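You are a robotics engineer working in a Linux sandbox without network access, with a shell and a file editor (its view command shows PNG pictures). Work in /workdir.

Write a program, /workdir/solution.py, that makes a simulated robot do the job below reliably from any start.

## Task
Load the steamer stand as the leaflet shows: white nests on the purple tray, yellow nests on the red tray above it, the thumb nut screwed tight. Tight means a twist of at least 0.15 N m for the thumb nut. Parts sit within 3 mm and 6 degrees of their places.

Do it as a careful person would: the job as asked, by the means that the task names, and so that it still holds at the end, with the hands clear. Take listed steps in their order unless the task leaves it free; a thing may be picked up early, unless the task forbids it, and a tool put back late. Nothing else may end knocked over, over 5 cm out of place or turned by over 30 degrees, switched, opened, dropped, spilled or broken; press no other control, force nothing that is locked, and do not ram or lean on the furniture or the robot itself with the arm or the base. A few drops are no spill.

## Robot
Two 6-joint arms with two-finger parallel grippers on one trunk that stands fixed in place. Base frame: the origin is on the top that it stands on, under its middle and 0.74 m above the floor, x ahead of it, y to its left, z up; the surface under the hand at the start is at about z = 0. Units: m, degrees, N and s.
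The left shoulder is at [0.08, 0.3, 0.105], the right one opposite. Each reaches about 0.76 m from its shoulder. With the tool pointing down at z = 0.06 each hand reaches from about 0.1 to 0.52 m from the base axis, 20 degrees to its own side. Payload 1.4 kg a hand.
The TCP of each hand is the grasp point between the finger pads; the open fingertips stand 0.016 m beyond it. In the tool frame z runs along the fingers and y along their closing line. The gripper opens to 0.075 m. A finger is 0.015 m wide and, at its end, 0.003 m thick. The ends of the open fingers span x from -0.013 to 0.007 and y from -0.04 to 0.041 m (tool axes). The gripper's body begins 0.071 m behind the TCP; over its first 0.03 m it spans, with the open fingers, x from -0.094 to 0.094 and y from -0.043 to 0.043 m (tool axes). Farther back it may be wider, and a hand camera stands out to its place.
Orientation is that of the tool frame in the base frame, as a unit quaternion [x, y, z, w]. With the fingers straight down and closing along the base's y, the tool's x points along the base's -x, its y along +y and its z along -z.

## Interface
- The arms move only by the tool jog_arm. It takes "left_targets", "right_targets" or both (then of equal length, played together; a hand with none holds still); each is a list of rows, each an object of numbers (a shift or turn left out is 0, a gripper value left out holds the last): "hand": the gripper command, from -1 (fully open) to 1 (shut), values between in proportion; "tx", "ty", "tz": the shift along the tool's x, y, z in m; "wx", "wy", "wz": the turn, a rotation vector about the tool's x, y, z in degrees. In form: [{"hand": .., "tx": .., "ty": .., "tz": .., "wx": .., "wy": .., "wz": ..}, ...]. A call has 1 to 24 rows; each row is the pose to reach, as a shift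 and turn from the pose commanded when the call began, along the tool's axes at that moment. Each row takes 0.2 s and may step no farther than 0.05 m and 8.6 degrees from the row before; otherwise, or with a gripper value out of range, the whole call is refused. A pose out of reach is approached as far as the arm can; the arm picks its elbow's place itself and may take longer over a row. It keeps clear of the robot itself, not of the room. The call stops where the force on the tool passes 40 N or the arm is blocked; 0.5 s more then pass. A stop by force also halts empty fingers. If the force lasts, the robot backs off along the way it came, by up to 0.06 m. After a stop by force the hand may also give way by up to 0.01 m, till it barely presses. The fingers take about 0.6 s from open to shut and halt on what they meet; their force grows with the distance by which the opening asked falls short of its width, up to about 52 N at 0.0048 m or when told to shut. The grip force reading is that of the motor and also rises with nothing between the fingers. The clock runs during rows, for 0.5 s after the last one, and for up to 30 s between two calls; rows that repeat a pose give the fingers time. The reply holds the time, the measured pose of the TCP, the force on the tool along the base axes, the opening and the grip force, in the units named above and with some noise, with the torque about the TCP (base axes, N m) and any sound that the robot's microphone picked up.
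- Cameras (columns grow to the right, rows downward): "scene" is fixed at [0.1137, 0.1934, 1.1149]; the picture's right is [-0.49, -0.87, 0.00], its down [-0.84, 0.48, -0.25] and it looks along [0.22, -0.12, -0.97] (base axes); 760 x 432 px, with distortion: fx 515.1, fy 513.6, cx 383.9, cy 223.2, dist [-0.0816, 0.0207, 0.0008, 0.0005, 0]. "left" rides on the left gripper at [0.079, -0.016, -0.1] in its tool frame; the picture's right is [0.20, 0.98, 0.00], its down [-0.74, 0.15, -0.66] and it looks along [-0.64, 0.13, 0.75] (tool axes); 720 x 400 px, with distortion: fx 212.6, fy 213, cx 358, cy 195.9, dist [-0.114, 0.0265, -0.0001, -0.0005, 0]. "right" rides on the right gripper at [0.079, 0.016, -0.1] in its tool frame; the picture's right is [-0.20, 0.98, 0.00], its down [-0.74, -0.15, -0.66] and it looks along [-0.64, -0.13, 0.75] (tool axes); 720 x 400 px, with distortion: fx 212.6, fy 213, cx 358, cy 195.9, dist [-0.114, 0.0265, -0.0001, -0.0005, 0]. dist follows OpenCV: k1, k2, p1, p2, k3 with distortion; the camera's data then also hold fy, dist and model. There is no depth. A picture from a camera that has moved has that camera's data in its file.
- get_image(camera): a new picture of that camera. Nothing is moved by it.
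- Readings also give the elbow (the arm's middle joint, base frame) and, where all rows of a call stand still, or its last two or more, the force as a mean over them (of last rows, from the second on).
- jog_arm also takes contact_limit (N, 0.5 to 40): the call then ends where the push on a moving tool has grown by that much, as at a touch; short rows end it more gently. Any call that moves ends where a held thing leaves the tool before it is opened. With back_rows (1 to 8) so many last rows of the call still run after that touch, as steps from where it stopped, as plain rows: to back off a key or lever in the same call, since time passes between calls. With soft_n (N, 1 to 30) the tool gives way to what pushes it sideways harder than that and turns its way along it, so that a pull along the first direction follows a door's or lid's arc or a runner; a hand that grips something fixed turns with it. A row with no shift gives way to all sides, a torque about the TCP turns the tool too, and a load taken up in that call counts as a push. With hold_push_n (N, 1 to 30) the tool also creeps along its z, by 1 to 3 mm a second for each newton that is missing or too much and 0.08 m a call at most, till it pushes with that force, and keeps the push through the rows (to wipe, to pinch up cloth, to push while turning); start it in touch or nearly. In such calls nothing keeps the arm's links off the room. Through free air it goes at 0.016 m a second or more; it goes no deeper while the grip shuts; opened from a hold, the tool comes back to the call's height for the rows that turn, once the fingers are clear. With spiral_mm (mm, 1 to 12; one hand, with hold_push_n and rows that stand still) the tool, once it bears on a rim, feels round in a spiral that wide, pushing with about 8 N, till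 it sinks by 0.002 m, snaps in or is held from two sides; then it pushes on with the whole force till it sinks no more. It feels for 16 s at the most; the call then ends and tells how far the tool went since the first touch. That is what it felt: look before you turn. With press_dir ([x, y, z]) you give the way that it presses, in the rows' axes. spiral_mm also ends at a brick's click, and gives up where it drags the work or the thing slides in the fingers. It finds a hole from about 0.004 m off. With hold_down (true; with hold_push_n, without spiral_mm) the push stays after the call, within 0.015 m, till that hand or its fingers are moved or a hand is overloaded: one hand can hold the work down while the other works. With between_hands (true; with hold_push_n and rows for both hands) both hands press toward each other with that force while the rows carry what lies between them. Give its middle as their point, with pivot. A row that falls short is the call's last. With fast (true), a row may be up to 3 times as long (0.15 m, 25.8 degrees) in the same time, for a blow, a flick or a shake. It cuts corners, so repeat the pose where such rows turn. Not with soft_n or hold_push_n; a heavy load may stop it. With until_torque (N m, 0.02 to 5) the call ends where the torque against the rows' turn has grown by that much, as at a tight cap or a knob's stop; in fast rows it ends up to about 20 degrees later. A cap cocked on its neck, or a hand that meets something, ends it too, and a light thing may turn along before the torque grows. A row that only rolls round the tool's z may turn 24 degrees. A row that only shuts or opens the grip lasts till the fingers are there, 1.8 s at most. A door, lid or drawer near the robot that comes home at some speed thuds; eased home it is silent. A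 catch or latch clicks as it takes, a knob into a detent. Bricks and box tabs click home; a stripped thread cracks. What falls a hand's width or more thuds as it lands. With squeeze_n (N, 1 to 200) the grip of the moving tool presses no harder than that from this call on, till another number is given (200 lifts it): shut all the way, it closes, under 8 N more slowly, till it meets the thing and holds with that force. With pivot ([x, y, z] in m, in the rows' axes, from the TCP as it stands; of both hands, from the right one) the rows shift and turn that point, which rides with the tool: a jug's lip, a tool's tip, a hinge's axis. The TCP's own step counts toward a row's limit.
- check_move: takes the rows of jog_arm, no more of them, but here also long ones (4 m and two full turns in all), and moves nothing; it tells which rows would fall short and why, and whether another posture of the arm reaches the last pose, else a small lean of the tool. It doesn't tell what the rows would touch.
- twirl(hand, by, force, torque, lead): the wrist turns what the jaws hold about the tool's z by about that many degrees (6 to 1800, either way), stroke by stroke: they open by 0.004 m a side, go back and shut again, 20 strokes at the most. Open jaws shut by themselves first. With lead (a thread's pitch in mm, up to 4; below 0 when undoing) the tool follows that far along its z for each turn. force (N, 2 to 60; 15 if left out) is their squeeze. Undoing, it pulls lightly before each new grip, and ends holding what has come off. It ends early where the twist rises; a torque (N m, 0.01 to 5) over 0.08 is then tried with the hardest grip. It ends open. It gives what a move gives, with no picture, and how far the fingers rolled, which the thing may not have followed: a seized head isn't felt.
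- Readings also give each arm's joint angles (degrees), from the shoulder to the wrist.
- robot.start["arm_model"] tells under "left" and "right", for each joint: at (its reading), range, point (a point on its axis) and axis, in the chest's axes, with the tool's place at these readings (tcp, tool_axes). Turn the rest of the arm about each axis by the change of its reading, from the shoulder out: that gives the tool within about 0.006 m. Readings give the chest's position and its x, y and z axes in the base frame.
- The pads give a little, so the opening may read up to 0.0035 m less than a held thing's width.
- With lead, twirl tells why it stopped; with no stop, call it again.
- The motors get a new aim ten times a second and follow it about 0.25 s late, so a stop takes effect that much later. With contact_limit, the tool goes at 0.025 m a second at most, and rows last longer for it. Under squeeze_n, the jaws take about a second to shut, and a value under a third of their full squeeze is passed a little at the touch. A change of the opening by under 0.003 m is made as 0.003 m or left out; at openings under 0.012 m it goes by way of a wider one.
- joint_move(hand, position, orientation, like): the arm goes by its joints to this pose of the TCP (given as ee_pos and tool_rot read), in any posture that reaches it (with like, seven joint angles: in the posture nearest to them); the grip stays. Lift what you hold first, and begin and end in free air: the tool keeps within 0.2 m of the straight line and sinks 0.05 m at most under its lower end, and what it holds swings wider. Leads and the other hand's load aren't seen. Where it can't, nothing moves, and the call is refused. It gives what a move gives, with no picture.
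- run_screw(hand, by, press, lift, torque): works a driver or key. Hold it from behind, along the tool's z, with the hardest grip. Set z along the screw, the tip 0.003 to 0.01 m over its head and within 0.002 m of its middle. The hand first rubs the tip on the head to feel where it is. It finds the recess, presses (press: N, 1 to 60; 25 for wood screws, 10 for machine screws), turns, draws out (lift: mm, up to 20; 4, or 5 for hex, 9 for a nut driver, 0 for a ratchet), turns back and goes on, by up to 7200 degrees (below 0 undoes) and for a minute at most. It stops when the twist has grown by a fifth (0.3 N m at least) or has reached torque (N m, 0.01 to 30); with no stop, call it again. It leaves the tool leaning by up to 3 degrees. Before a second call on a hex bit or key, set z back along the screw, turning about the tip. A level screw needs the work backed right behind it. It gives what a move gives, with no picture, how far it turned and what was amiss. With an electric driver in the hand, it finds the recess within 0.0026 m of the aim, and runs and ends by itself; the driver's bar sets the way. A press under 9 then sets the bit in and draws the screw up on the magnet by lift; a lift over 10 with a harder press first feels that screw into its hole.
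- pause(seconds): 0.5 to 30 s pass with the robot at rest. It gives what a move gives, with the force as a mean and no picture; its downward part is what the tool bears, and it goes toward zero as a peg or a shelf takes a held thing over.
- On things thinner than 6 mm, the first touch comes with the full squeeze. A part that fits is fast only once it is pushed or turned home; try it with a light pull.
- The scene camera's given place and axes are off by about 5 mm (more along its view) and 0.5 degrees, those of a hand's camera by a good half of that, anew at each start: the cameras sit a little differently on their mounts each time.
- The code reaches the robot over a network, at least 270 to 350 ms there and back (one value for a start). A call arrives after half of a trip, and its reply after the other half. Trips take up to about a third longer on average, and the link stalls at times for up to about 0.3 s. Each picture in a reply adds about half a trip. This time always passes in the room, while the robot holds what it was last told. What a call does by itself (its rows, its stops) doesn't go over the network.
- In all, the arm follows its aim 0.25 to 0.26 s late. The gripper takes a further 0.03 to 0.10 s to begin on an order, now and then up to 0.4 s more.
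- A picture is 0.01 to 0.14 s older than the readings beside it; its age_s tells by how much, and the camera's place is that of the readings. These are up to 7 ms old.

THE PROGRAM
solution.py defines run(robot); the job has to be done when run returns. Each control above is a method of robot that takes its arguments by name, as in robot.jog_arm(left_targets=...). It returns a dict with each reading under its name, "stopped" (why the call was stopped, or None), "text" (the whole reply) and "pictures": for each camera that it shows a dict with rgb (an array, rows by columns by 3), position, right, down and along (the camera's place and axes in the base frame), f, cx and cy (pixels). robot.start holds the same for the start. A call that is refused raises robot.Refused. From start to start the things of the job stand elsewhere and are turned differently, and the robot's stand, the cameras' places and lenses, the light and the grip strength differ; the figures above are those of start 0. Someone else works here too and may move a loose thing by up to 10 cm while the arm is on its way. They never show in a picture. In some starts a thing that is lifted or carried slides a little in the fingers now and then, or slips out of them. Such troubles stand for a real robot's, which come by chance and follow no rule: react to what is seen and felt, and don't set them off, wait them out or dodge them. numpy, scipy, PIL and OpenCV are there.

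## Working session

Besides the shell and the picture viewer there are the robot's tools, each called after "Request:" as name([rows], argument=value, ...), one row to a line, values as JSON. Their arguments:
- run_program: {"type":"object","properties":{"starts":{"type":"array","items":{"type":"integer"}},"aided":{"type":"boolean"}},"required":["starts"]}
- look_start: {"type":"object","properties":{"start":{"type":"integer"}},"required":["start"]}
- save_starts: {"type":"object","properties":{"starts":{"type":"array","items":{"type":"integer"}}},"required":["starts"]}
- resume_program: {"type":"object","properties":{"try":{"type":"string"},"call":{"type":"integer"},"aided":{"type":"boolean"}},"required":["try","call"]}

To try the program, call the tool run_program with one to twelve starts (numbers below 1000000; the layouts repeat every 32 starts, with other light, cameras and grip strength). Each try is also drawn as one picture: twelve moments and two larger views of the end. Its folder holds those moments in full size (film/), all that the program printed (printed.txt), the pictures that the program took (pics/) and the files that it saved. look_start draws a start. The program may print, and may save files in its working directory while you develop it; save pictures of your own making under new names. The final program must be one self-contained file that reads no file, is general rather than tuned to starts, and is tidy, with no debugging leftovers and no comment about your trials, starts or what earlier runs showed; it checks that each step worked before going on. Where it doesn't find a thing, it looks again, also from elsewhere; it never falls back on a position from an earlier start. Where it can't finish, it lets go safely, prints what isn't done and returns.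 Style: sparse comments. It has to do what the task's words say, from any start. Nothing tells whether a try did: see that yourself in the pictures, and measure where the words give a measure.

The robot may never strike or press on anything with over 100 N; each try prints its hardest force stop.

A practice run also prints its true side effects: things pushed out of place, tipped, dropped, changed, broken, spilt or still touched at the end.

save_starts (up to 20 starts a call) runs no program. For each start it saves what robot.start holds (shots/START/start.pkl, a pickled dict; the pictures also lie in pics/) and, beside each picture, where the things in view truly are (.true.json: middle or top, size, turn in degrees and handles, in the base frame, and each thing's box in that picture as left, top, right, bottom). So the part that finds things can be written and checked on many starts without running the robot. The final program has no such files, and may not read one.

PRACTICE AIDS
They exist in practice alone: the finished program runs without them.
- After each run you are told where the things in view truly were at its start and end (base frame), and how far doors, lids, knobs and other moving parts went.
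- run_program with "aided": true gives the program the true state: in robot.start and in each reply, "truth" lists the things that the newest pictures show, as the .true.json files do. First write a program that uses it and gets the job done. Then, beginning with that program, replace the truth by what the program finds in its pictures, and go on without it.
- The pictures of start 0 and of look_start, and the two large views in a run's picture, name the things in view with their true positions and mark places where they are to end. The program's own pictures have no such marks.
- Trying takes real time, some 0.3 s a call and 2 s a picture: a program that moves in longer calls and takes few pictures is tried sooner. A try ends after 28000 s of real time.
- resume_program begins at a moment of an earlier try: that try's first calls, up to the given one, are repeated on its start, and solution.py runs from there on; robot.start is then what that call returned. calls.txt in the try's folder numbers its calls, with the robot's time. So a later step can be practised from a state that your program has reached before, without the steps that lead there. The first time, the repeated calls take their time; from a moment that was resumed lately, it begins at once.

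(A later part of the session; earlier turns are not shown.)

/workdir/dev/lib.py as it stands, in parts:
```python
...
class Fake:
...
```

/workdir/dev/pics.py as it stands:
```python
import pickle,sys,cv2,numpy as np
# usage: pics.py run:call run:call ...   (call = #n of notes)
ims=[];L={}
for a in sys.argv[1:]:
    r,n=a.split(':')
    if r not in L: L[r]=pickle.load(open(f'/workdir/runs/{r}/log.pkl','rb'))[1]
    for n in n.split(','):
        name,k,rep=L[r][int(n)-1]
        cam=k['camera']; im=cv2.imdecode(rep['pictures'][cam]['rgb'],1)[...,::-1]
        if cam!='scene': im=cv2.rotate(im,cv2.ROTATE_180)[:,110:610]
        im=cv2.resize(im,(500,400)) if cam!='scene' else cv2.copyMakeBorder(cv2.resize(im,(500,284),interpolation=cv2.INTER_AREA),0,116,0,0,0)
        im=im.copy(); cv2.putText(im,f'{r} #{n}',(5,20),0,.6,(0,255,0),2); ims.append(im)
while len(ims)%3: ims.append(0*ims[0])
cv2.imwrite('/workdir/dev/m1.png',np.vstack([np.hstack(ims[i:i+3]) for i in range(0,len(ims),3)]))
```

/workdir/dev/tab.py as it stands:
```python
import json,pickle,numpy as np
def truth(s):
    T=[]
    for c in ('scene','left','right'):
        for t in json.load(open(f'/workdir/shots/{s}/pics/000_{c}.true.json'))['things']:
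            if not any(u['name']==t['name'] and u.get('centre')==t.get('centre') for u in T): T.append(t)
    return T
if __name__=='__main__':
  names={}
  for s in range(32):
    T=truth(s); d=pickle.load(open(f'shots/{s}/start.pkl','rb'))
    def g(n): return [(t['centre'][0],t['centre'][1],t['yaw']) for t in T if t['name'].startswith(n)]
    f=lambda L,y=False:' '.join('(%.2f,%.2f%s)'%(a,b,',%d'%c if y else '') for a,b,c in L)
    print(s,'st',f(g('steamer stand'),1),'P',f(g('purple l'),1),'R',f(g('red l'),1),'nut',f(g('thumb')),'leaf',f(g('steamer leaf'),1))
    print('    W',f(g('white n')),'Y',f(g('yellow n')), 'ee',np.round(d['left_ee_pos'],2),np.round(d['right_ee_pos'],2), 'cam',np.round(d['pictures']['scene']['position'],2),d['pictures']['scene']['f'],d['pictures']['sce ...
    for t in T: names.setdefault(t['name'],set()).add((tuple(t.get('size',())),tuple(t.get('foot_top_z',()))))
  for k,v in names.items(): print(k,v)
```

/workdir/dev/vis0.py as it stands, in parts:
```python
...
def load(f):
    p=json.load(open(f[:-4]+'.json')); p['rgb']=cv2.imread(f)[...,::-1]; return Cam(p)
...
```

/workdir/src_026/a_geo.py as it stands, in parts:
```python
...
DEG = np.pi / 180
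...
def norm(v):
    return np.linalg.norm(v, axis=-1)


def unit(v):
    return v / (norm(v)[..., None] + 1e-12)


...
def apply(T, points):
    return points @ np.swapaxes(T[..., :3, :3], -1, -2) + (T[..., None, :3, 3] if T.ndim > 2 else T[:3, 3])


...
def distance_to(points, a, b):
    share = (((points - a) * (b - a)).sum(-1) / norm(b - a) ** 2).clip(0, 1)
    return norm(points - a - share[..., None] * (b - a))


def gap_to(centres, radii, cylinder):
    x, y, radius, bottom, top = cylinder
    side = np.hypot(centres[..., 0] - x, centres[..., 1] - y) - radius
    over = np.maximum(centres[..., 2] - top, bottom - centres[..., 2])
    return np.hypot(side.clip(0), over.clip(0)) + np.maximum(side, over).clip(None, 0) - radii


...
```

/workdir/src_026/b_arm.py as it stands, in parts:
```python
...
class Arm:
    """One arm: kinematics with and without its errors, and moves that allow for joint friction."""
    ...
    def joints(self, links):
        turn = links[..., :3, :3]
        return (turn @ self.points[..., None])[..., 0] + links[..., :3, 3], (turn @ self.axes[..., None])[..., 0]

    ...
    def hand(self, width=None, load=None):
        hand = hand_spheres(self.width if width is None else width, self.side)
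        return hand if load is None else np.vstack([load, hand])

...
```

```bash
cd /workdir && awk -F'#' '{split($2,a," "); if ((a[1]>=272 && a[1]<=293)) print}' runs/026_start120/notes.txt | grep -v " find " | cut -c1-170 | tail -32; awk -F'#' '{split($2,a," "); if ((a[1]>=384 && a[1]<=391)||(a[1]>=436 && a[1]<=467)) print}' runs/026_start6/notes.txt | grep -vE " find |match|settle" | cut -c1-330; python dev/pics.py 026_start120:290,293 026_start6:390,466
```

```text
 586.6 #272 lowered [-0.43 -0.11  0.62] [-1.8, 0.4, 0.1]
 589.9 #275 match left purple 95 113 [-0.08  0.48 -0.05] [ 0.08  0.03 -0.16] True
 589.9 #275 measured left purple off 0.5 from 0.22 mark 12 TRUE [0.233, -0.025, 0.057] err [-6.13 -8.24 -0.08] yaw 81/-11 tilt 0
 589.9 #275 NEST 83 90 [-0.66 -0.16  0.1 ] lean 0.9 TRUE [0.242, 0.032, 0.047] err [-3.94 -8.36 -0.55] yaw 64/-11 tilt 0 TRUE [0.233, -0.025, 0.057] err [-6.13 -8.24 -0.0
 589.9 #275 CHECKPOINT 04 after call 275
 589.9 #275 plan white [[6.3]] [[10.7]] 0 0
 589.9 #275 chosen white left tilt 50 cost 6.3 [0.64 0.21 0.  ] -> [ 0.17 -0.02  0.04]
 589.9 #275 travel left 90 gap 9.0
 597.0 #277 travel left 6 gap 9.0
 600.2 #279 match left white 67 90 [-1.5  -0.25  0.86] [ 0.91  0.99 -0.  ] True
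 600.2 #279 measured left white off 1.5 from 0.15 mark 10 TRUE [0.634, 0.232, 0.009] err [  2.88 -21.09   0.4 ] yaw 167/-0 tilt 0
 602.6 #281 match left white 63 90 [-0.26 -0.6   0.17] [ 0.5   0.83 -0.  ] True
 602.6 #281 measured left white off 0.7 from 0.15 mark 10 TRUE [0.634, 0.232, 0.009] err [  2.32 -20.61   0.49] yaw 167/-0 tilt 0
 605.1 #283 match left white 68 90 [ 2.58 -2.28 -0.82] [ 1.51 -0.09 -0.  ] True
 605.1 #283 measured left white off 3.4 from 0.15 mark 10 TRUE [0.634, 0.232, 0.009] err [  2.6  -20.54   0.42] yaw 167/-0 tilt 0
 605.1 #283    settle [-0.06 -0.33 -0.69 -0.04  0.03 -0.04]
 608.1 #284 gripped white width 54.9 5.2
 610.1 #286 hold white [47, 18, 21] 73 [ 0.03 -1.45 -0.2 ] [-0.12  0.24  0.  ]
 610.1 #286    held TRUE [0.636, 0.232, 0.041] err [  0.89 -20.34   0.39] yaw 167/-60 tilt 0 lean 0.7 pad [-0.26  1.42 16.42]
 610.1 #286 travel left 168 gap 10.1
 621.7 #289 match left purple 91 108 [-0.01  0.71  0.35] [ 0.2  -0.23  0.53] True
 621.7 #289 measured left purple off 0.7 from 0.22 mark 13 TRUE [0.233, -0.025, 0.057] err [-5.93 -7.07  0.1 ] yaw 81/-11 tilt 0
 621.7 #289 travel left 17 gap 11.2
 624.7 #291 match left purple 64 105 [-0.72 -0.68  0.34] [-0.04 -0.24 -0.01] True
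 624.7 #291 measured left purple off 1.0 from 0.20 mark 13 TRUE [0.233, -0.025, 0.057] err [-6.21 -7.31  0.13] yaw 81/-11 tilt 0
 624.7 #291 hold white [45, 15, 23] 74 [ 0.02  1.7  -0.01] [-0.07  0.1  -0.  ]
 624.7 #291    held TRUE [0.178, -0.013, 0.073] err [-7.21 -4.85  0.32] yaw 176/-51 tilt 1 lean 0.7 pad [-0.32 -0.31 16.35]
 627.5 #293 match left purple 32 81 [-5.25  4.21  1.37] [-0.08 -0.1   1.28] False
 627.5 #293 match left purple 37 80 [-5.28  4.24  1.45] [-0.03 -0.22  1.36] True
 627.5 #293 TROUBLE the purple tray is not to be seen ['    ~~~^^^^^^^^^^^', '    self.check_hold(arm, self.confirm(arm, tray, .006))', '  File "solution.py", line 1525, 
 779.2 #384 measured right red off 0.8 from 0.22 mark 18 TRUE [0.351, -0.212, 0.107] err [8.76 5.98 0.49] yaw 1/93 tilt 2
 779.2 #384 NEST 71 90 [-1.6  -1.29  0.19] lean 0.7 TRUE [0.293, -0.214, 0.096] err [8.86 4.73 1.1 ] yaw -143/93 tilt 2 TRUE [0.351, -0.212, 0.107] err [8.76 5.98 0.49] yaw 1/93 tilt 2
 779.2 #384 CHECKPOINT 08 after call 384
 779.2 #384 plan yellow [[3.3, 2.8], [6.2, 12.6]] [[8.4, 8.0], [10.6, 10.2]] 0 1
 779.2 #384 chosen yellow right tilt 15 cost 2.8 [ 0.18 -0.28  0.  ] -> [ 0.42 -0.2   0.09]
 779.2 #384 travel right 52 gap 13.2
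 784.3 #386 measured right yellow off 3.7 from 0.22 mark 19 TRUE [0.17, -0.285, 0.009] err [10.67  0.17  0.11] yaw 19/-0 tilt 0
 784.3 #386 travel right 18 gap 9.9
 787.5 #388 measured right yellow off 1.1 from 0.18 mark 19 TRUE [0.17, -0.285, 0.009] err [10.43  0.28  0.08] yaw 19/-0 tilt 0
 789.8 #390 measured right yellow off 2.1 from 0.16 mark 19 TRUE [0.17, -0.285, 0.009] err [10.33  0.38 -0.01] yaw 19/-0 tilt 0
 791.8 #391   ! jog_arm {'right hand out of reach, approached as far as the arm can': "row 3 (row 3: the arm would meet the robot's body; short by 0.004 m and 1.0 degrees)"}
 791.8 #391 TROUBLE the right arm stopped: right hand out of reach, approached as far as the arm can ['    ~~~~~~~~~~~^^^^^^^^^^^^^^^^^^^^^^^^^^^^^^^^^^^^^', '    self.send(np.vstack([aims, aims[-1], self.ahead(Q[-1])]), width, **options)', '  File "solution.py", line 314, in send']
 886.5 #437 measured right red off 1.3 from 0.30 mark 18 TRUE [0.351, -0.212, 0.107] err [9.03 5.92 0.5 ] yaw 1/93 tilt 2
 886.5 #437 measured right red off 0.1 from 0.30 mark 18 TRUE [0.351, -0.212, 0.107] err [9.15 5.78 0.54] yaw 1/93 tilt 2
 886.5 #437 measured left red off 0.7 from 0.47 mark 18 TRUE [0.351, -0.212, 0.107] err [9.18 5.75 0.54] yaw 1/93 tilt 2
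 886.5 #437 plan yellow [[2.7, 5.6], [4.0, 9.6]] [[7.9, 7.5], [8.4, 8.1]] 1 0
 886.5 #437 chosen yellow right tilt 50 cost 4.0 [ 0.66 -0.52  0.  ] -> [ 0.36 -0.26  0.09]
 886.5 #437 travel right 90 gap 22.5
 899.4 #439 measured right yellow off 1.9 from 0.23 mark 20 TRUE [0.646, -0.532, 0.009] err [19.38 15.13  0.05] yaw 0/-0 tilt 0
 899.4 #439 travel right 17 gap 20.4
 902.4 #441 measured right yellow off 1.4 from 0.15 mark 20 TRUE [0.646, -0.532, 0.009] err [19.74 14.86  0.07] yaw 0/-0 tilt 0
 904.8 #443 measured right yellow off 1.5 from 0.15 mark 20 TRUE [0.646, -0.532, 0.009] err [20.52 14.7  -0.05] yaw 0/0 tilt 0
 907.2 #445 measured right yellow off 3.2 from 0.15 mark 20 TRUE [0.646, -0.532, 0.009] err [21.17 14.55 -0.15] yaw 0/0 tilt 0
 910.0 #446 gripped yellow width 55.2 7.1
 912.2 #448 hold yellow [63, 66, 1] 76 [ 0.   -1.49 -0.41] [-0.06  0.04 -0.  ]
 912.2 #448    held TRUE [0.644, -0.53, 0.035] err [21.41 13.07 -0.57] yaw 0/0 tilt 1 lean 1.1 pad [-1.58  1.47 14.82]
 912.2 #448 travel right 76 gap 17.7
 918.4 #450 measured right red off 1.6 from 0.20 mark 21 TRUE [0.351, -0.212, 0.107] err [9.75 4.97 0.29] yaw 1/93 tilt 2
 918.4 #450 travel right 14 gap 18.0
 921.2 #452 measured right red off 0.5 from 0.20 mark 21 TRUE [0.351, -0.212, 0.107] err [10.13  4.52  0.51] yaw 1/93 tilt 2
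 921.2 #452 hold yellow [53, 26, 23] 77 [-0.02 -0.86 -0.27] [-0.02 -0.45  0.  ]
 921.2 #452    held TRUE [0.349, -0.271, 0.127] err [14.07  4.46 -1.44] yaw 77/73 tilt 2 lean 0.4 pad [-1.05  2.51 14.85]
 923.9 #454 hold yellow [52, 25, 9] 76 [-0.02  0.47  0.1 ] [-0.03 -0.43 -0.  ]
 923.9 #454    held TRUE [0.348, -0.271, 0.109] err [13.15  4.45 -1.15] yaw 77/73 tilt 3 lean 2.5 pad [-0.92  2.04 14.76]
 928.6 #456 lowered [ 0.79  0.06 -0.92] [-0.9, 0.1, -1.4]
 931.8 #459 measured right red off 0.3 from 0.21 mark 21 TRUE [0.351, -0.212, 0.107] err [9.59 5.28 0.36] yaw 1/93 tilt 0
 931.8 #459 NEST 60 90 [-1.78 -0.38  0.17] lean 1.8 TRUE [0.351, -0.27, 0.097] err [12.59  5.35  0.12] yaw 77/93 tilt 0 TRUE [0.351, -0.212, 0.107] err [9.59 5.28 0.36] yaw 1/93 tilt 0
 931.8 #459 CHECKPOINT 09 after call 459
 931.8 #459 plan yellow [[4.2]] [[7.5]] 0 0
 931.8 #459 chosen yellow right tilt 15 cost 4.2 [ 0.18 -0.28  0.  ] -> [ 0.42 -0.2   0.09]
 931.8 #459 travel right 67 gap 10.4
 941.7 #462 travel right 18 gap 10.3
 944.6 #464 measured right yellow off 0.4 from 0.18 mark 22 TRUE [0.17, -0.285, 0.009] err [10.09 -0.04  0.06] yaw 19/-0 tilt 0
 947.0 #466 measured right yellow off 0.3 from 0.16 mark 22 TRUE [0.17, -0.285, 0.009] err [10.22  0.04  0.13] yaw 19/-0 tilt 0
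 949.0 #467   ! jog_arm {'right hand out of reach, approached as far as the arm can': "row 3 (row 3: the arm would meet the robot's body; short by 0.006 m and 1.0 degrees)"}
 949.0 #467 TROUBLE the right arm stopped: right hand out of reach, approached as far as the arm can ['    ~~~~~~~~~~~^^^^^^^^^^^^^^^^^^^^^^^^^^^^^^^^^^^^^', '    self.send(np.vstack([aims, aims[-1], self.ahead(Q[-1])]), width, **options)', '  File "solution.py", line 314, in send']Traceback (most recent call last):
  File "/workdir/dev/pics.py", line 9, in <module>
    cam=k['camera']; im=cv2.imdecode(rep['pictures'][cam]['rgb'],1)[...,::-1]
        ~^^^^^^^^^^
KeyError: 'camera'
```

```bash
cd /workdir && python dev/pics.py 026_start120:289,291,293 026_start6:388,390,466; python - <<'E'
import pickle
s,L=pickle.load(open('/workdir/runs/026_start120/log.pkl','rb'))
for i in range(288,300):
    n,k,r=L[i]
    print(i+1,n, r.get('left_ee_pos'), r.get('left_ft_force'), [(x['name'][:8],x['centre'],x['yaw']) for x in r.get('truth',[]) if x['name'].startswith(('purple','steamer'))] if r.get('truth') else '')
s,L=pickle.load(open('/workdir/runs/026_start6/log.pkl','rb'))
for i in (389,390,465,466):
    n,k,r=L[i]
    print(i+1,n, r.get('right_ee_pos'), r.get('right_joint angles'), r.get('right_width'), k.get('right_targets',[0])[-1])
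E
grep -i "120" -A3 runs/026_start120/printed.txt | head
```

```text
289 get_image None None [('steamer ', [0.233, -0.024, 0.074], 80.0), ('purple l', [0.233, -0.025, 0.057], 81.0)]
290 jog_arm [0.1804, -0.0022, 0.0847] [0.2, 0.9, -2.0] [('steamer ', [0.233, -0.024, 0.074], 80.0), ('purple l', [0.233, -0.025, 0.057], 81.0)]
291 get_image None None [('steamer ', [0.233, -0.024, 0.074], 80.0), ('purple l', [0.233, -0.025, 0.057], 81.0)]
292 jog_arm [0.1792, -0.0063, 0.069] [0.9, -0.5, 0.2] [('steamer ', [0.233, -0.024, 0.074], 80.0), ('purple l', [0.233, -0.025, 0.057], 81.0)]
293 get_image None None [('steamer ', [0.233, -0.024, 0.074], 80.0), ('purple l', [0.233, -0.025, 0.057], 81.0)]
294 jog_arm [0.1801, -0.0061, 0.1112] [0.7, 0.1, -1.3] [('steamer ', [0.233, -0.024, 0.074], 80.0), ('purple l', [0.233, -0.025, 0.057], 81.0)]
295 get_image None None [('steamer ', [0.233, -0.024, 0.074], 80.0), ('purple l', [0.233, -0.025, 0.057], 81.0)]
296 jog_arm [0.4699, 0.2555, 0.0548] [-1.7, 0.6, -0.7] [('steamer ', [0.233, -0.024, 0.074], 80.0), ('purple l', [0.233, -0.025, 0.057], 81.0)]
297 get_image None None [('steamer ', [0.233, -0.024, 0.074], 80.0), ('purple l', [0.233, -0.025, 0.057], 81.0)]
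298 jog_arm [0.4699, 0.2587, 0.0237] [-0.2, 0.5, -1.0] [('steamer ', [0.233, -0.024, 0.074], 80.0), ('purple l', [0.233, -0.025, 0.057], 81.0)]
299 jog_arm [0.4685, 0.2593, 0.0173] [-1.7, 0.6, -0.9] [('steamer ', [0.233, -0.024, 0.074], 80.0), ('purple l', [0.233, -0.025, 0.057], 81.0)]
300 jog_arm [0.4686, 0.259, 0.0174] [-1.7, 0.2, -0.3] [('steamer ', [0.233, -0.024, 0.074], 80.0), ('purple l', [0.233, -0.025, 0.057], 81.0)]
390 get_image None None None 0
391 jog_arm [0.1706, -0.2831, 0.0242] [6.2, -37.0, 0.0, 151.5, 55.9, 96.0, 30.6] 0.075 {'tx': 0.0035481849114413766, 'ty': 0.0003928925213745049, 'tz': 0.017815773470938285, 'wx': 0.009130170787891441, 'wy': 0.028976789399828538, 'wz': 0.061596608794567596}
466 get_image None None None 0
467 jog_arm [0.1701, -0.2836, 0.0245] [6.4, -36.9, 0.0, 151.4, 56.2, 96.5, 30.8] 0.075 {'tx': 0.0033571045011611678, 'ty': 0.00039850066664695594, 'tz': 0.017590968590935566, 'wx': 0.006912603026305696, 'wy': 0.07048222884555194, 'wz': 0.07685603535606272}
```

View /workdir/dev/m1.png

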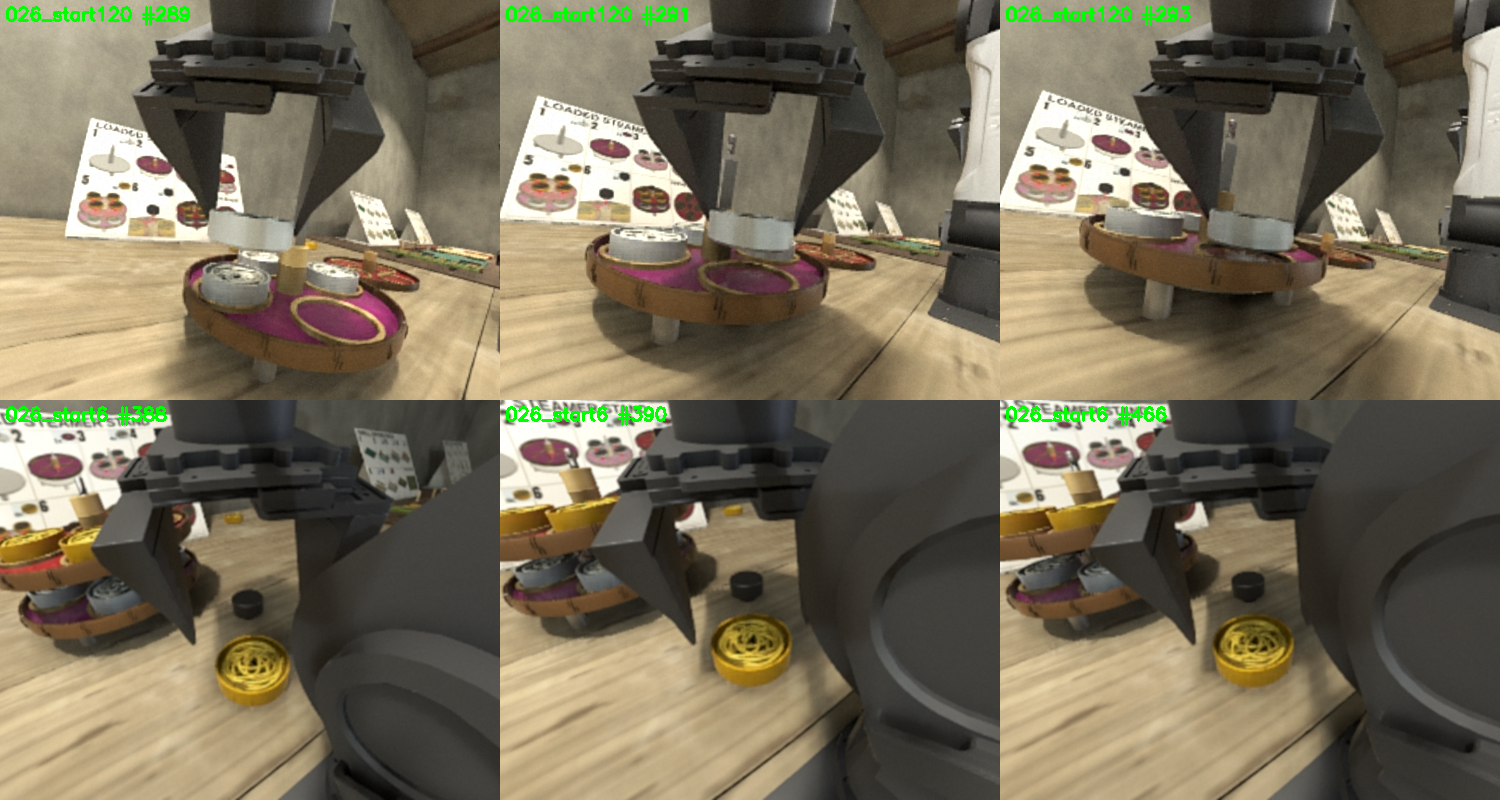

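```bash
cd /workdir && cat dev/lib.py | head -40; cat dev/replay.py; cat dev/v2.py; grep -h "robot's body" runs/*/notes.txt | cut -c1-200 | head -20; grep -l "robot's body" runs/*/notes.txt
```

```text
import glob,pickle,json,sys,time
for f in sorted(glob.glob('/workdir/src/[a-y]_*.py')): exec(compile(open(f).read(),f,'exec'))
exec(open('/workdir/dev/debug.py').read())
class Fake:
    def __init__(s,start): s.start=start
def overlay(view,curves,box=None,k=3,pad=12,flip=None):
    im=cv2.resize(view.rgb[...,::-1].clip(0,255).astype(np.uint8),None,fx=k,fy=k,interpolation=cv2.INTER_CUBIC)
    U=[view.pixels(P) for P in curves]
    for uv in U:
        for u in uv: cv2.circle(im,tuple(np.round((u+.5)*k-.5).astype(int).tolist()),1,(0,255,0),-1)
    if box is None: U=np.vstack(U); box=np.r_[U.min(0)-pad,U.max(0)+pad]
    b=(np.clip(box,0,2000)*k).astype(int); im=im[b[1]:b[3],b[0]:b[2]]
    return cv2.rotate(im,cv2.ROTATE_180) if view.name!='scene' and im.size else im
def sheet(ims,out='/workdir/dev/m1.png',cols=4,size=(400,300)):
    M=np.zeros((-(-len(ims)//cols)*size[1],cols*size[0],3),np.uint8)
    for n,im in enumerate(ims):
        if not im.size: continue
        s=min(size[0]/im.shape[1],size[1]/im.shape[0]); im=cv2.resize(im,(max(1,int(im.shape[1]*s)),max(1,int(im.shape[0]*s))),interpolation=cv2.INTER_AREA if s<1 else cv2.INTER_CUBIC)
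        M[n//cols*size[1]:,n%cols*size[0]:][:im.shape[0],:im.shape[1]]=im
    cv2.imwrite(out,M)
def edgepts(view,edges,T): return apply(T,edges(apply(inverse(T),view.pose[:3,3]))[0])
def loadviews(f='/workdir/dev/views.pkl'):
    for s,d,t,w in pickle.load(open(f,'rb')):
        v=View.__new__(View); v.__dict__=d; yield s,v,t,w
# replay(run, upto) -> (namespace, job): runs the run's own solution.py on its logged replies
import pickle, cv2, numpy as np, sys
class Done(BaseException): pass
class Replay:
    class Refused(Exception): pass
    def __init__(s, run, upto):
        s.start, s.log = pickle.load(open(f'/workdir/runs/{run}/log.pkl', 'rb')); s.n, s.upto = 0, min(upto, len(s.log))
    def __getattr__(s, name):
        if name.startswith('__'): raise AttributeError(name)
        def call(**k):
            if s.n >= s.upto: raise Done()
            n, kk, r = s.log[s.n]
            if n != name:
                if name == 'joint_move': raise s.Refused('replayed')
                print('diverged at', s.n, name, n); raise Done()
            s.n += 1
            r = dict(r)
            if r.get('pictures'): r['pictures'] = {c: {**p, 'rgb': cv2.imdecode(p['rgb'], 1)} for c, p in r['pictures'].items()}
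            return r
        return call
def replay(run, upto, current=False):
    ns = {'__name__': 'sol'}
    exec(compile(open('/workdir/solution.py' if current else f'/workdir/runs/{run}/solution.py').read(), 'sol', 'exec'), ns)
    ns['checkpoint'] = lambda *a: None
    job = ns['Job'](ns['Spy'](Replay(run, upto)))
    try: job.work()
    except Done: pass
    return ns, job
def chartpic(ns, job, view):
    MX, MY = ns['MAP_X'], ns['MAP_Y']
    rgb, valid = view.plan(MX, MY, 0); im = rgb.clip(0, 255).astype(np.uint8)[..., ::-1].copy(); im[~valid] //= 3
    cells = ns['vec'](MX[:, None], MY, 0)
    im = cv2.resize(im, None, fx=2, fy=2)
    for m, c in ((job.room.clutter < 0, (255, 0, 0)), (job.room.leaflet_gap(cells) < 0, (0, 0, 255))):
        cs, _ = cv2.findContours(cv2.resize(m.astype(np.uint8), None, fx=2, fy=2), cv2.RETR_LIST, cv2.CHAIN_APPROX_NONE); cv2.drawContours(im, cs, -1, c, 1)
    for p in job.parts:
        cv2.circle(im, (int((p.place[1] - MY[0]) * 400), int((p.place[0] - MX[0]) * 400)), int(p.radius * 400), (0, 255, 0), 1)
    return cv2.rotate(im, cv2.ROTATE_180)
exec(open('/workdir/dev/lib.py').read())
sys.path.insert(0,'/workdir/dev')
from tab import truth
import os
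ALL=sorted(map(int,os.listdir('/workdir/shots')))
def layout(s):
    T=truth(s)
    for o in ALL:
        if o%32==s%32: T+=[t for t in truth(o) if 'centre' in t and not any(u['name']==t['name'] and norm(np.subtract(u['centre'],t['centre']))<.005 for u in T)]
    return T
def setup(s):
    st=pickle.load(open(f'/workdir/shots/{s}/start.pkl','rb'))
    c=Job(Fake(st)); T=layout(s)
    for k,n in TRUE_NAMES.items():
        for t in T:
            if t['name'].startswith(n) and not any(norm(p.place[:2]-t['centre'][:2])<.005 for p in c.parts): c.parts.append(Part(k,upright([*t['centre'][:2],0],t['yaw']*DEG)))
    c.room.leaflets=[upright([*t['centre'][:2],0],(t['yaw']+90)*DEG)@motion([-.093,0,0]) for t in T if t['name']=='steamer leaflet']
    cells=vec(MAP_X[:,None],MAP_Y); m=np.zeros(cells.shape[:2],bool)
    for t in T:
        if t['name'] in('plunger cap','plunger peg','stiff dough ball'): m|=norm(cells-t['centre'][:2])<.03
    c.room.clutter=signed_distance(m)
    sides=[p.place[1]+w*p.radius for p in c.parts for w in(-1,1)]+c.span; c.span=[min(sides),max(sides)]
    for arm in c.arms.values(): arm.q=c.raised_posture(arm,arm.side*95*DEG)
    return c
if sys.argv[0].endswith('v2.py'):
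  for s in map(int,sys.argv[1:]):
    c=setup(s); out=[]; t0=time.time(); n=0
    try:
      for kind in ('purple','white','red','yellow','nut'):
        while c.loose(kind):
            arm,part,grip,seat=kind in ('purple', 'red') and c.make_room() or c.plan(kind); n+=1
            tilt=np.arcsin(-grip[2,0])/DEG
            out.append('%s:%s%d(%s)%s'%(part.kind[0],arm.name[0].upper(),round(tilt),DEV['notes'][-1].split('cost ')[1].split()[0],'' if seat.base else '>T'))
            part.pose=seat.pose
            if seat.base: part.seat=seat; c.stack.append(part)
            if n>25: raise Trouble('loop')
      a,tilt,h,ang=c.best_swing(); out.append('swing %s %.0f %.0f'%(a.name[0],tilt/DEG,ang/DEG))
    except Trouble as e: out.append(str(e))
    out+=['['+n.split('hemmed in')[1]+']' for n in DEV['notes'] if 'hemmed' in n]; DEV['notes'].clear()
    print(s,'L%d'%len(c.room.leaflets),len(c.parts),' '.join(out),'%.0fs'%(time.time()-t0),flush=True)
 773.5 #370   ! jog_arm {'right hand out of reach, approached as far as the arm can': "row 5 (row 5: the arm would meet the robot's body; short by 0.006 m and 1.0 degrees)"}
 777.8 #373   ! jog_arm {'right hand out of reach, approached as far as the arm can': "row 1 (row 1: the arm would meet the robot's body; short by 0.009 m and 1.0 degrees)"}
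 786.7 #378   ! jog_arm {'right hand out of reach, approached as far as the arm can': "row 1 (row 1: the arm would meet the robot's body; short by 0.013 m and 1.0 degrees)"}
 790.8 #381   ! jog_arm {'right hand out of reach, approached as far as the arm can': "row 1 (row 1: the arm would meet the robot's body; short by 0.013 m and 1.0 degrees)"}
 794.9 #384   ! jog_arm {'right hand out of reach, approached as far as the arm can': "row 1 (row 1: the arm would meet the robot's body; short by 0.013 m and 1.0 degrees)"}
 799.1 #387   ! jog_arm {'right hand out of reach, approached as far as the arm can': "row 1 (row 1: the arm would meet the robot's body; short by 0.013 m and 1.0 degrees)"}
 803.4 #390   ! jog_arm {'right hand out of reach, approached as far as the arm can': "row 1 (row 1: the arm would meet the robot's body; short by 0.013 m and 1.0 degrees)"}
 630.0 #324   ! jog_arm {'right hand out of reach, approached as far as the arm can': "row 1 (row 1: the arm would meet the robot's body; short by 0.004 m and 1.0 degrees)"}
 633.9 #327   ! jog_arm {'right hand out of reach, approached as far as the arm can': "row 1 (row 1: the arm would meet the robot's body; short by 0.009 m and 0.0 degrees)"}
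 637.8 #330   ! jog_arm {'right hand out of reach, approached as far as the arm can': "row 1 (row 1: the arm would meet the robot's body; short by 0.006 m and 0.0 degrees)"}
 791.8 #391   ! jog_arm {'right hand out of reach, approached as far as the arm can': "row 3 (row 3: the arm would meet the robot's body; short by 0.004 m and 1.0 degrees)"}
 949.0 #467   ! jog_arm {'right hand out of reach, approached as far as the arm can': "row 3 (row 3: the arm would meet the robot's body; short by 0.006 m and 1.0 degrees)"}
runs/020_start10/notes.txt
runs/020_start6/notes.txt
runs/026_start6/notes.txt
```

```bash
cd /workdir && cat > dev/b2.py <<'E'
exec(open('/workdir/dev/lib.py').read())
def terms(self,q,hand):
    links = self.links(q, None); at,_=self.joints(links)
    centres, radii = apply(links[..., 5, :, :] @ self.flange, hand[:, :3]), hand[:, 3]
    foot = norm((np.abs(centres - self.base) - [.052, .052, .055]).clip(0)) - radii
    turret = gap_to(centres, radii, (*self.base[:2], .052, 0, .137))
    shoulder, elbow, wrist = (at[..., i:i + 1, :] for i in (1, 2, 3))
    front, bend = shoulder + .018 * unit((shoulder - self.base) * [1, 1, 0]), .66 * shoulder + .34 * elbow
    upper = np.minimum(distance_to(centres, front, bend), distance_to(centres, bend, elbow)) - radii - .032
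    return ' '.join('%s %.1f %s'%(n,t.min()*1000,(hand[t.argmin()]*1000).round()) for n,t in (('foot',foot),('turret',turret),('upper',upper)))
for r in ('020_start10','020_start6','026_start6'):
    st,L=pickle.load(open(f'/workdir/runs/{r}/log.pkl','rb')); M=pickle.load(open(f'/workdir/runs/{r}/moves.pkl','rb'))
    arm=Arm(Fake(st),'right')
    for m in M:
        rep=L[m[0]-1][2]; why=[v for k,v in rep.items() if 'out of reach' in k]
        if why:
            row=int(why[0].split()[1]); print(r,m[0],why[0][-40:]); h=arm.hand(rep['right_width'])
            if row>1: print('  ok ',(m[3][row-2]/DEG).round(1),terms(arm,m[3][row-2],h))
            print('  bad',(m[3][row-1]/DEG).round(1),terms(arm,m[3][row-1],h))
E
python dev/b2.py; grep -n "check_move" -r dev/*.py | head
```

```text
020_start10 370  body; short by 0.006 m and 1.0 degrees)
  ok  [-28.2 -22.3 136.9  72.2  82.2  33.3] foot 21.9 [  4. -39.  14.   2.] turret 22.2 [ -5. -54. -75.  13.] upper 5.1 [ -4. -48. -42.  10.]
  bad [-28.8 -22.9 138.8  72.2  82.2  33.3] foot 13.0 [  4. -40.   9.   2.] turret 14.4 [ -5. -54. -75.  13.] upper -3.4 [ -4. -48. -42.  10.]
020_start10 373  body; short by 0.009 m and 1.0 degrees)
  bad [-28.  -23.2 134.8  76.7  83.3  34.4] foot 20.7 [  4. -39.  14.   2.] turret 15.9 [ -4. -48. -42.  10.] upper -1.5 [  0. -43. -21.   6.]
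020_start10 378  body; short by 0.013 m and 1.0 degrees)
  bad [-27.9 -23.2 134.6  77.1  83.3  34.3] foot 21.1 [  4. -39.  14.   2.] turret 15.1 [  3. -41.   3.   3.] upper -2.2 [  0. -43. -21.   6.]
020_start10 381  body; short by 0.013 m and 1.0 degrees)
  bad [-27.9 -23.2 134.6  77.1  83.3  34.4] foot 21.1 [  4. -39.  14.   2.] turret 15.1 [  3. -41.   3.   3.] upper -2.3 [  0. -43. -21.   6.]
020_start10 384  body; short by 0.013 m and 1.0 degrees)
  bad [-27.9 -23.2 134.6  77.1  83.3  34.4] foot 21.1 [  4. -39.  14.   2.] turret 15.1 [  3. -41.   3.   3.] upper -2.3 [  0. -43. -21.   6.]
020_start10 387  body; short by 0.013 m and 1.0 degrees)
  bad [-27.9 -23.3 134.7  77.1  83.3  34.4] foot 21.0 [  4. -39.  14.   2.] turret 15.0 [  3. -41.   3.   3.] upper -2.4 [  0. -43. -21.   6.]
020_start10 390  body; short by 0.013 m and 1.0 degrees)
  bad [-27.9 -23.3 134.7  77.1  83.3  34.4] foot 21.0 [  4. -39.  14.   2.] turret 15.0 [  3. -41.   3.   3.] upper -2.4 [  0. -43. -21.   6.]
020_start6 324  body; short by 0.004 m and 1.0 degrees)
  bad [ -2.3 -28.5 137.3  74.8  93.   41.8] foot 22.2 [  4. -29.  14.   2.] turret 15.7 [ -6. -40. -53.  12.] upper 0.6 [ -1. -35. -31.   7.]
020_start6 327  body; short by 0.009 m and 0.0 degrees)
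  bad [ -2.2 -28.9 136.6  76.2  92.6  41.5] foot 22.1 [  4. -29.  14.   2.] turret 13.5 [ -6. -40. -53.  12.] upper -1.6 [  0. -34. -21.   6.]
020_start6 330  body; short by 0.006 m and 0.0 degrees)
  bad [ -2.2 -28.9 136.5  76.2  92.6  41.6] foot 22.2 [  4. -29.  14.   2.] turret 13.5 [ -6. -40. -53.  12.] upper -1.6 [  0. -34. -21.   6.]
026_start6 391  body; short by 0.004 m and 1.0 degrees)
  ok  [  6.2 -36.8 151.9  55.2  96.   30.3] foot 26.8 [ -4. -48. -42.  10.] turret 7.1 [  85.   17. -114.   21.] upper 7.7 [ -5. -36. -75.  13.]
  bad [  6.2 -36.5 153.   55.2  96.   30.3] foot 20.7 [ -4. -48. -42.  10.] turret 5.5 [  85.   17. -114.   21.] upper 4.7 [ -5. -36. -75.  13.]
026_start6 467  body; short by 0.006 m and 1.0 degrees)
  ok  [  6.5 -37.1 151.9  55.4  97.3  30.9] foot 26.4 [ -4. -48. -42.  10.] turret 6.9 [  85.   17. -114.   21.] upper 7.4 [ -5. -36. -75.  13.]
  bad [  6.6 -36.9 153.1  55.4  97.3  30.9] foot 20.3 [ -4. -48. -42.  10.] turret 5.4 [  85.   17. -114.   21.] upper 4.3 [ -5. -36. -75.  13.]
dev/x5.py:20:            r = robot.inner.check_move(right_targets=rows)
```

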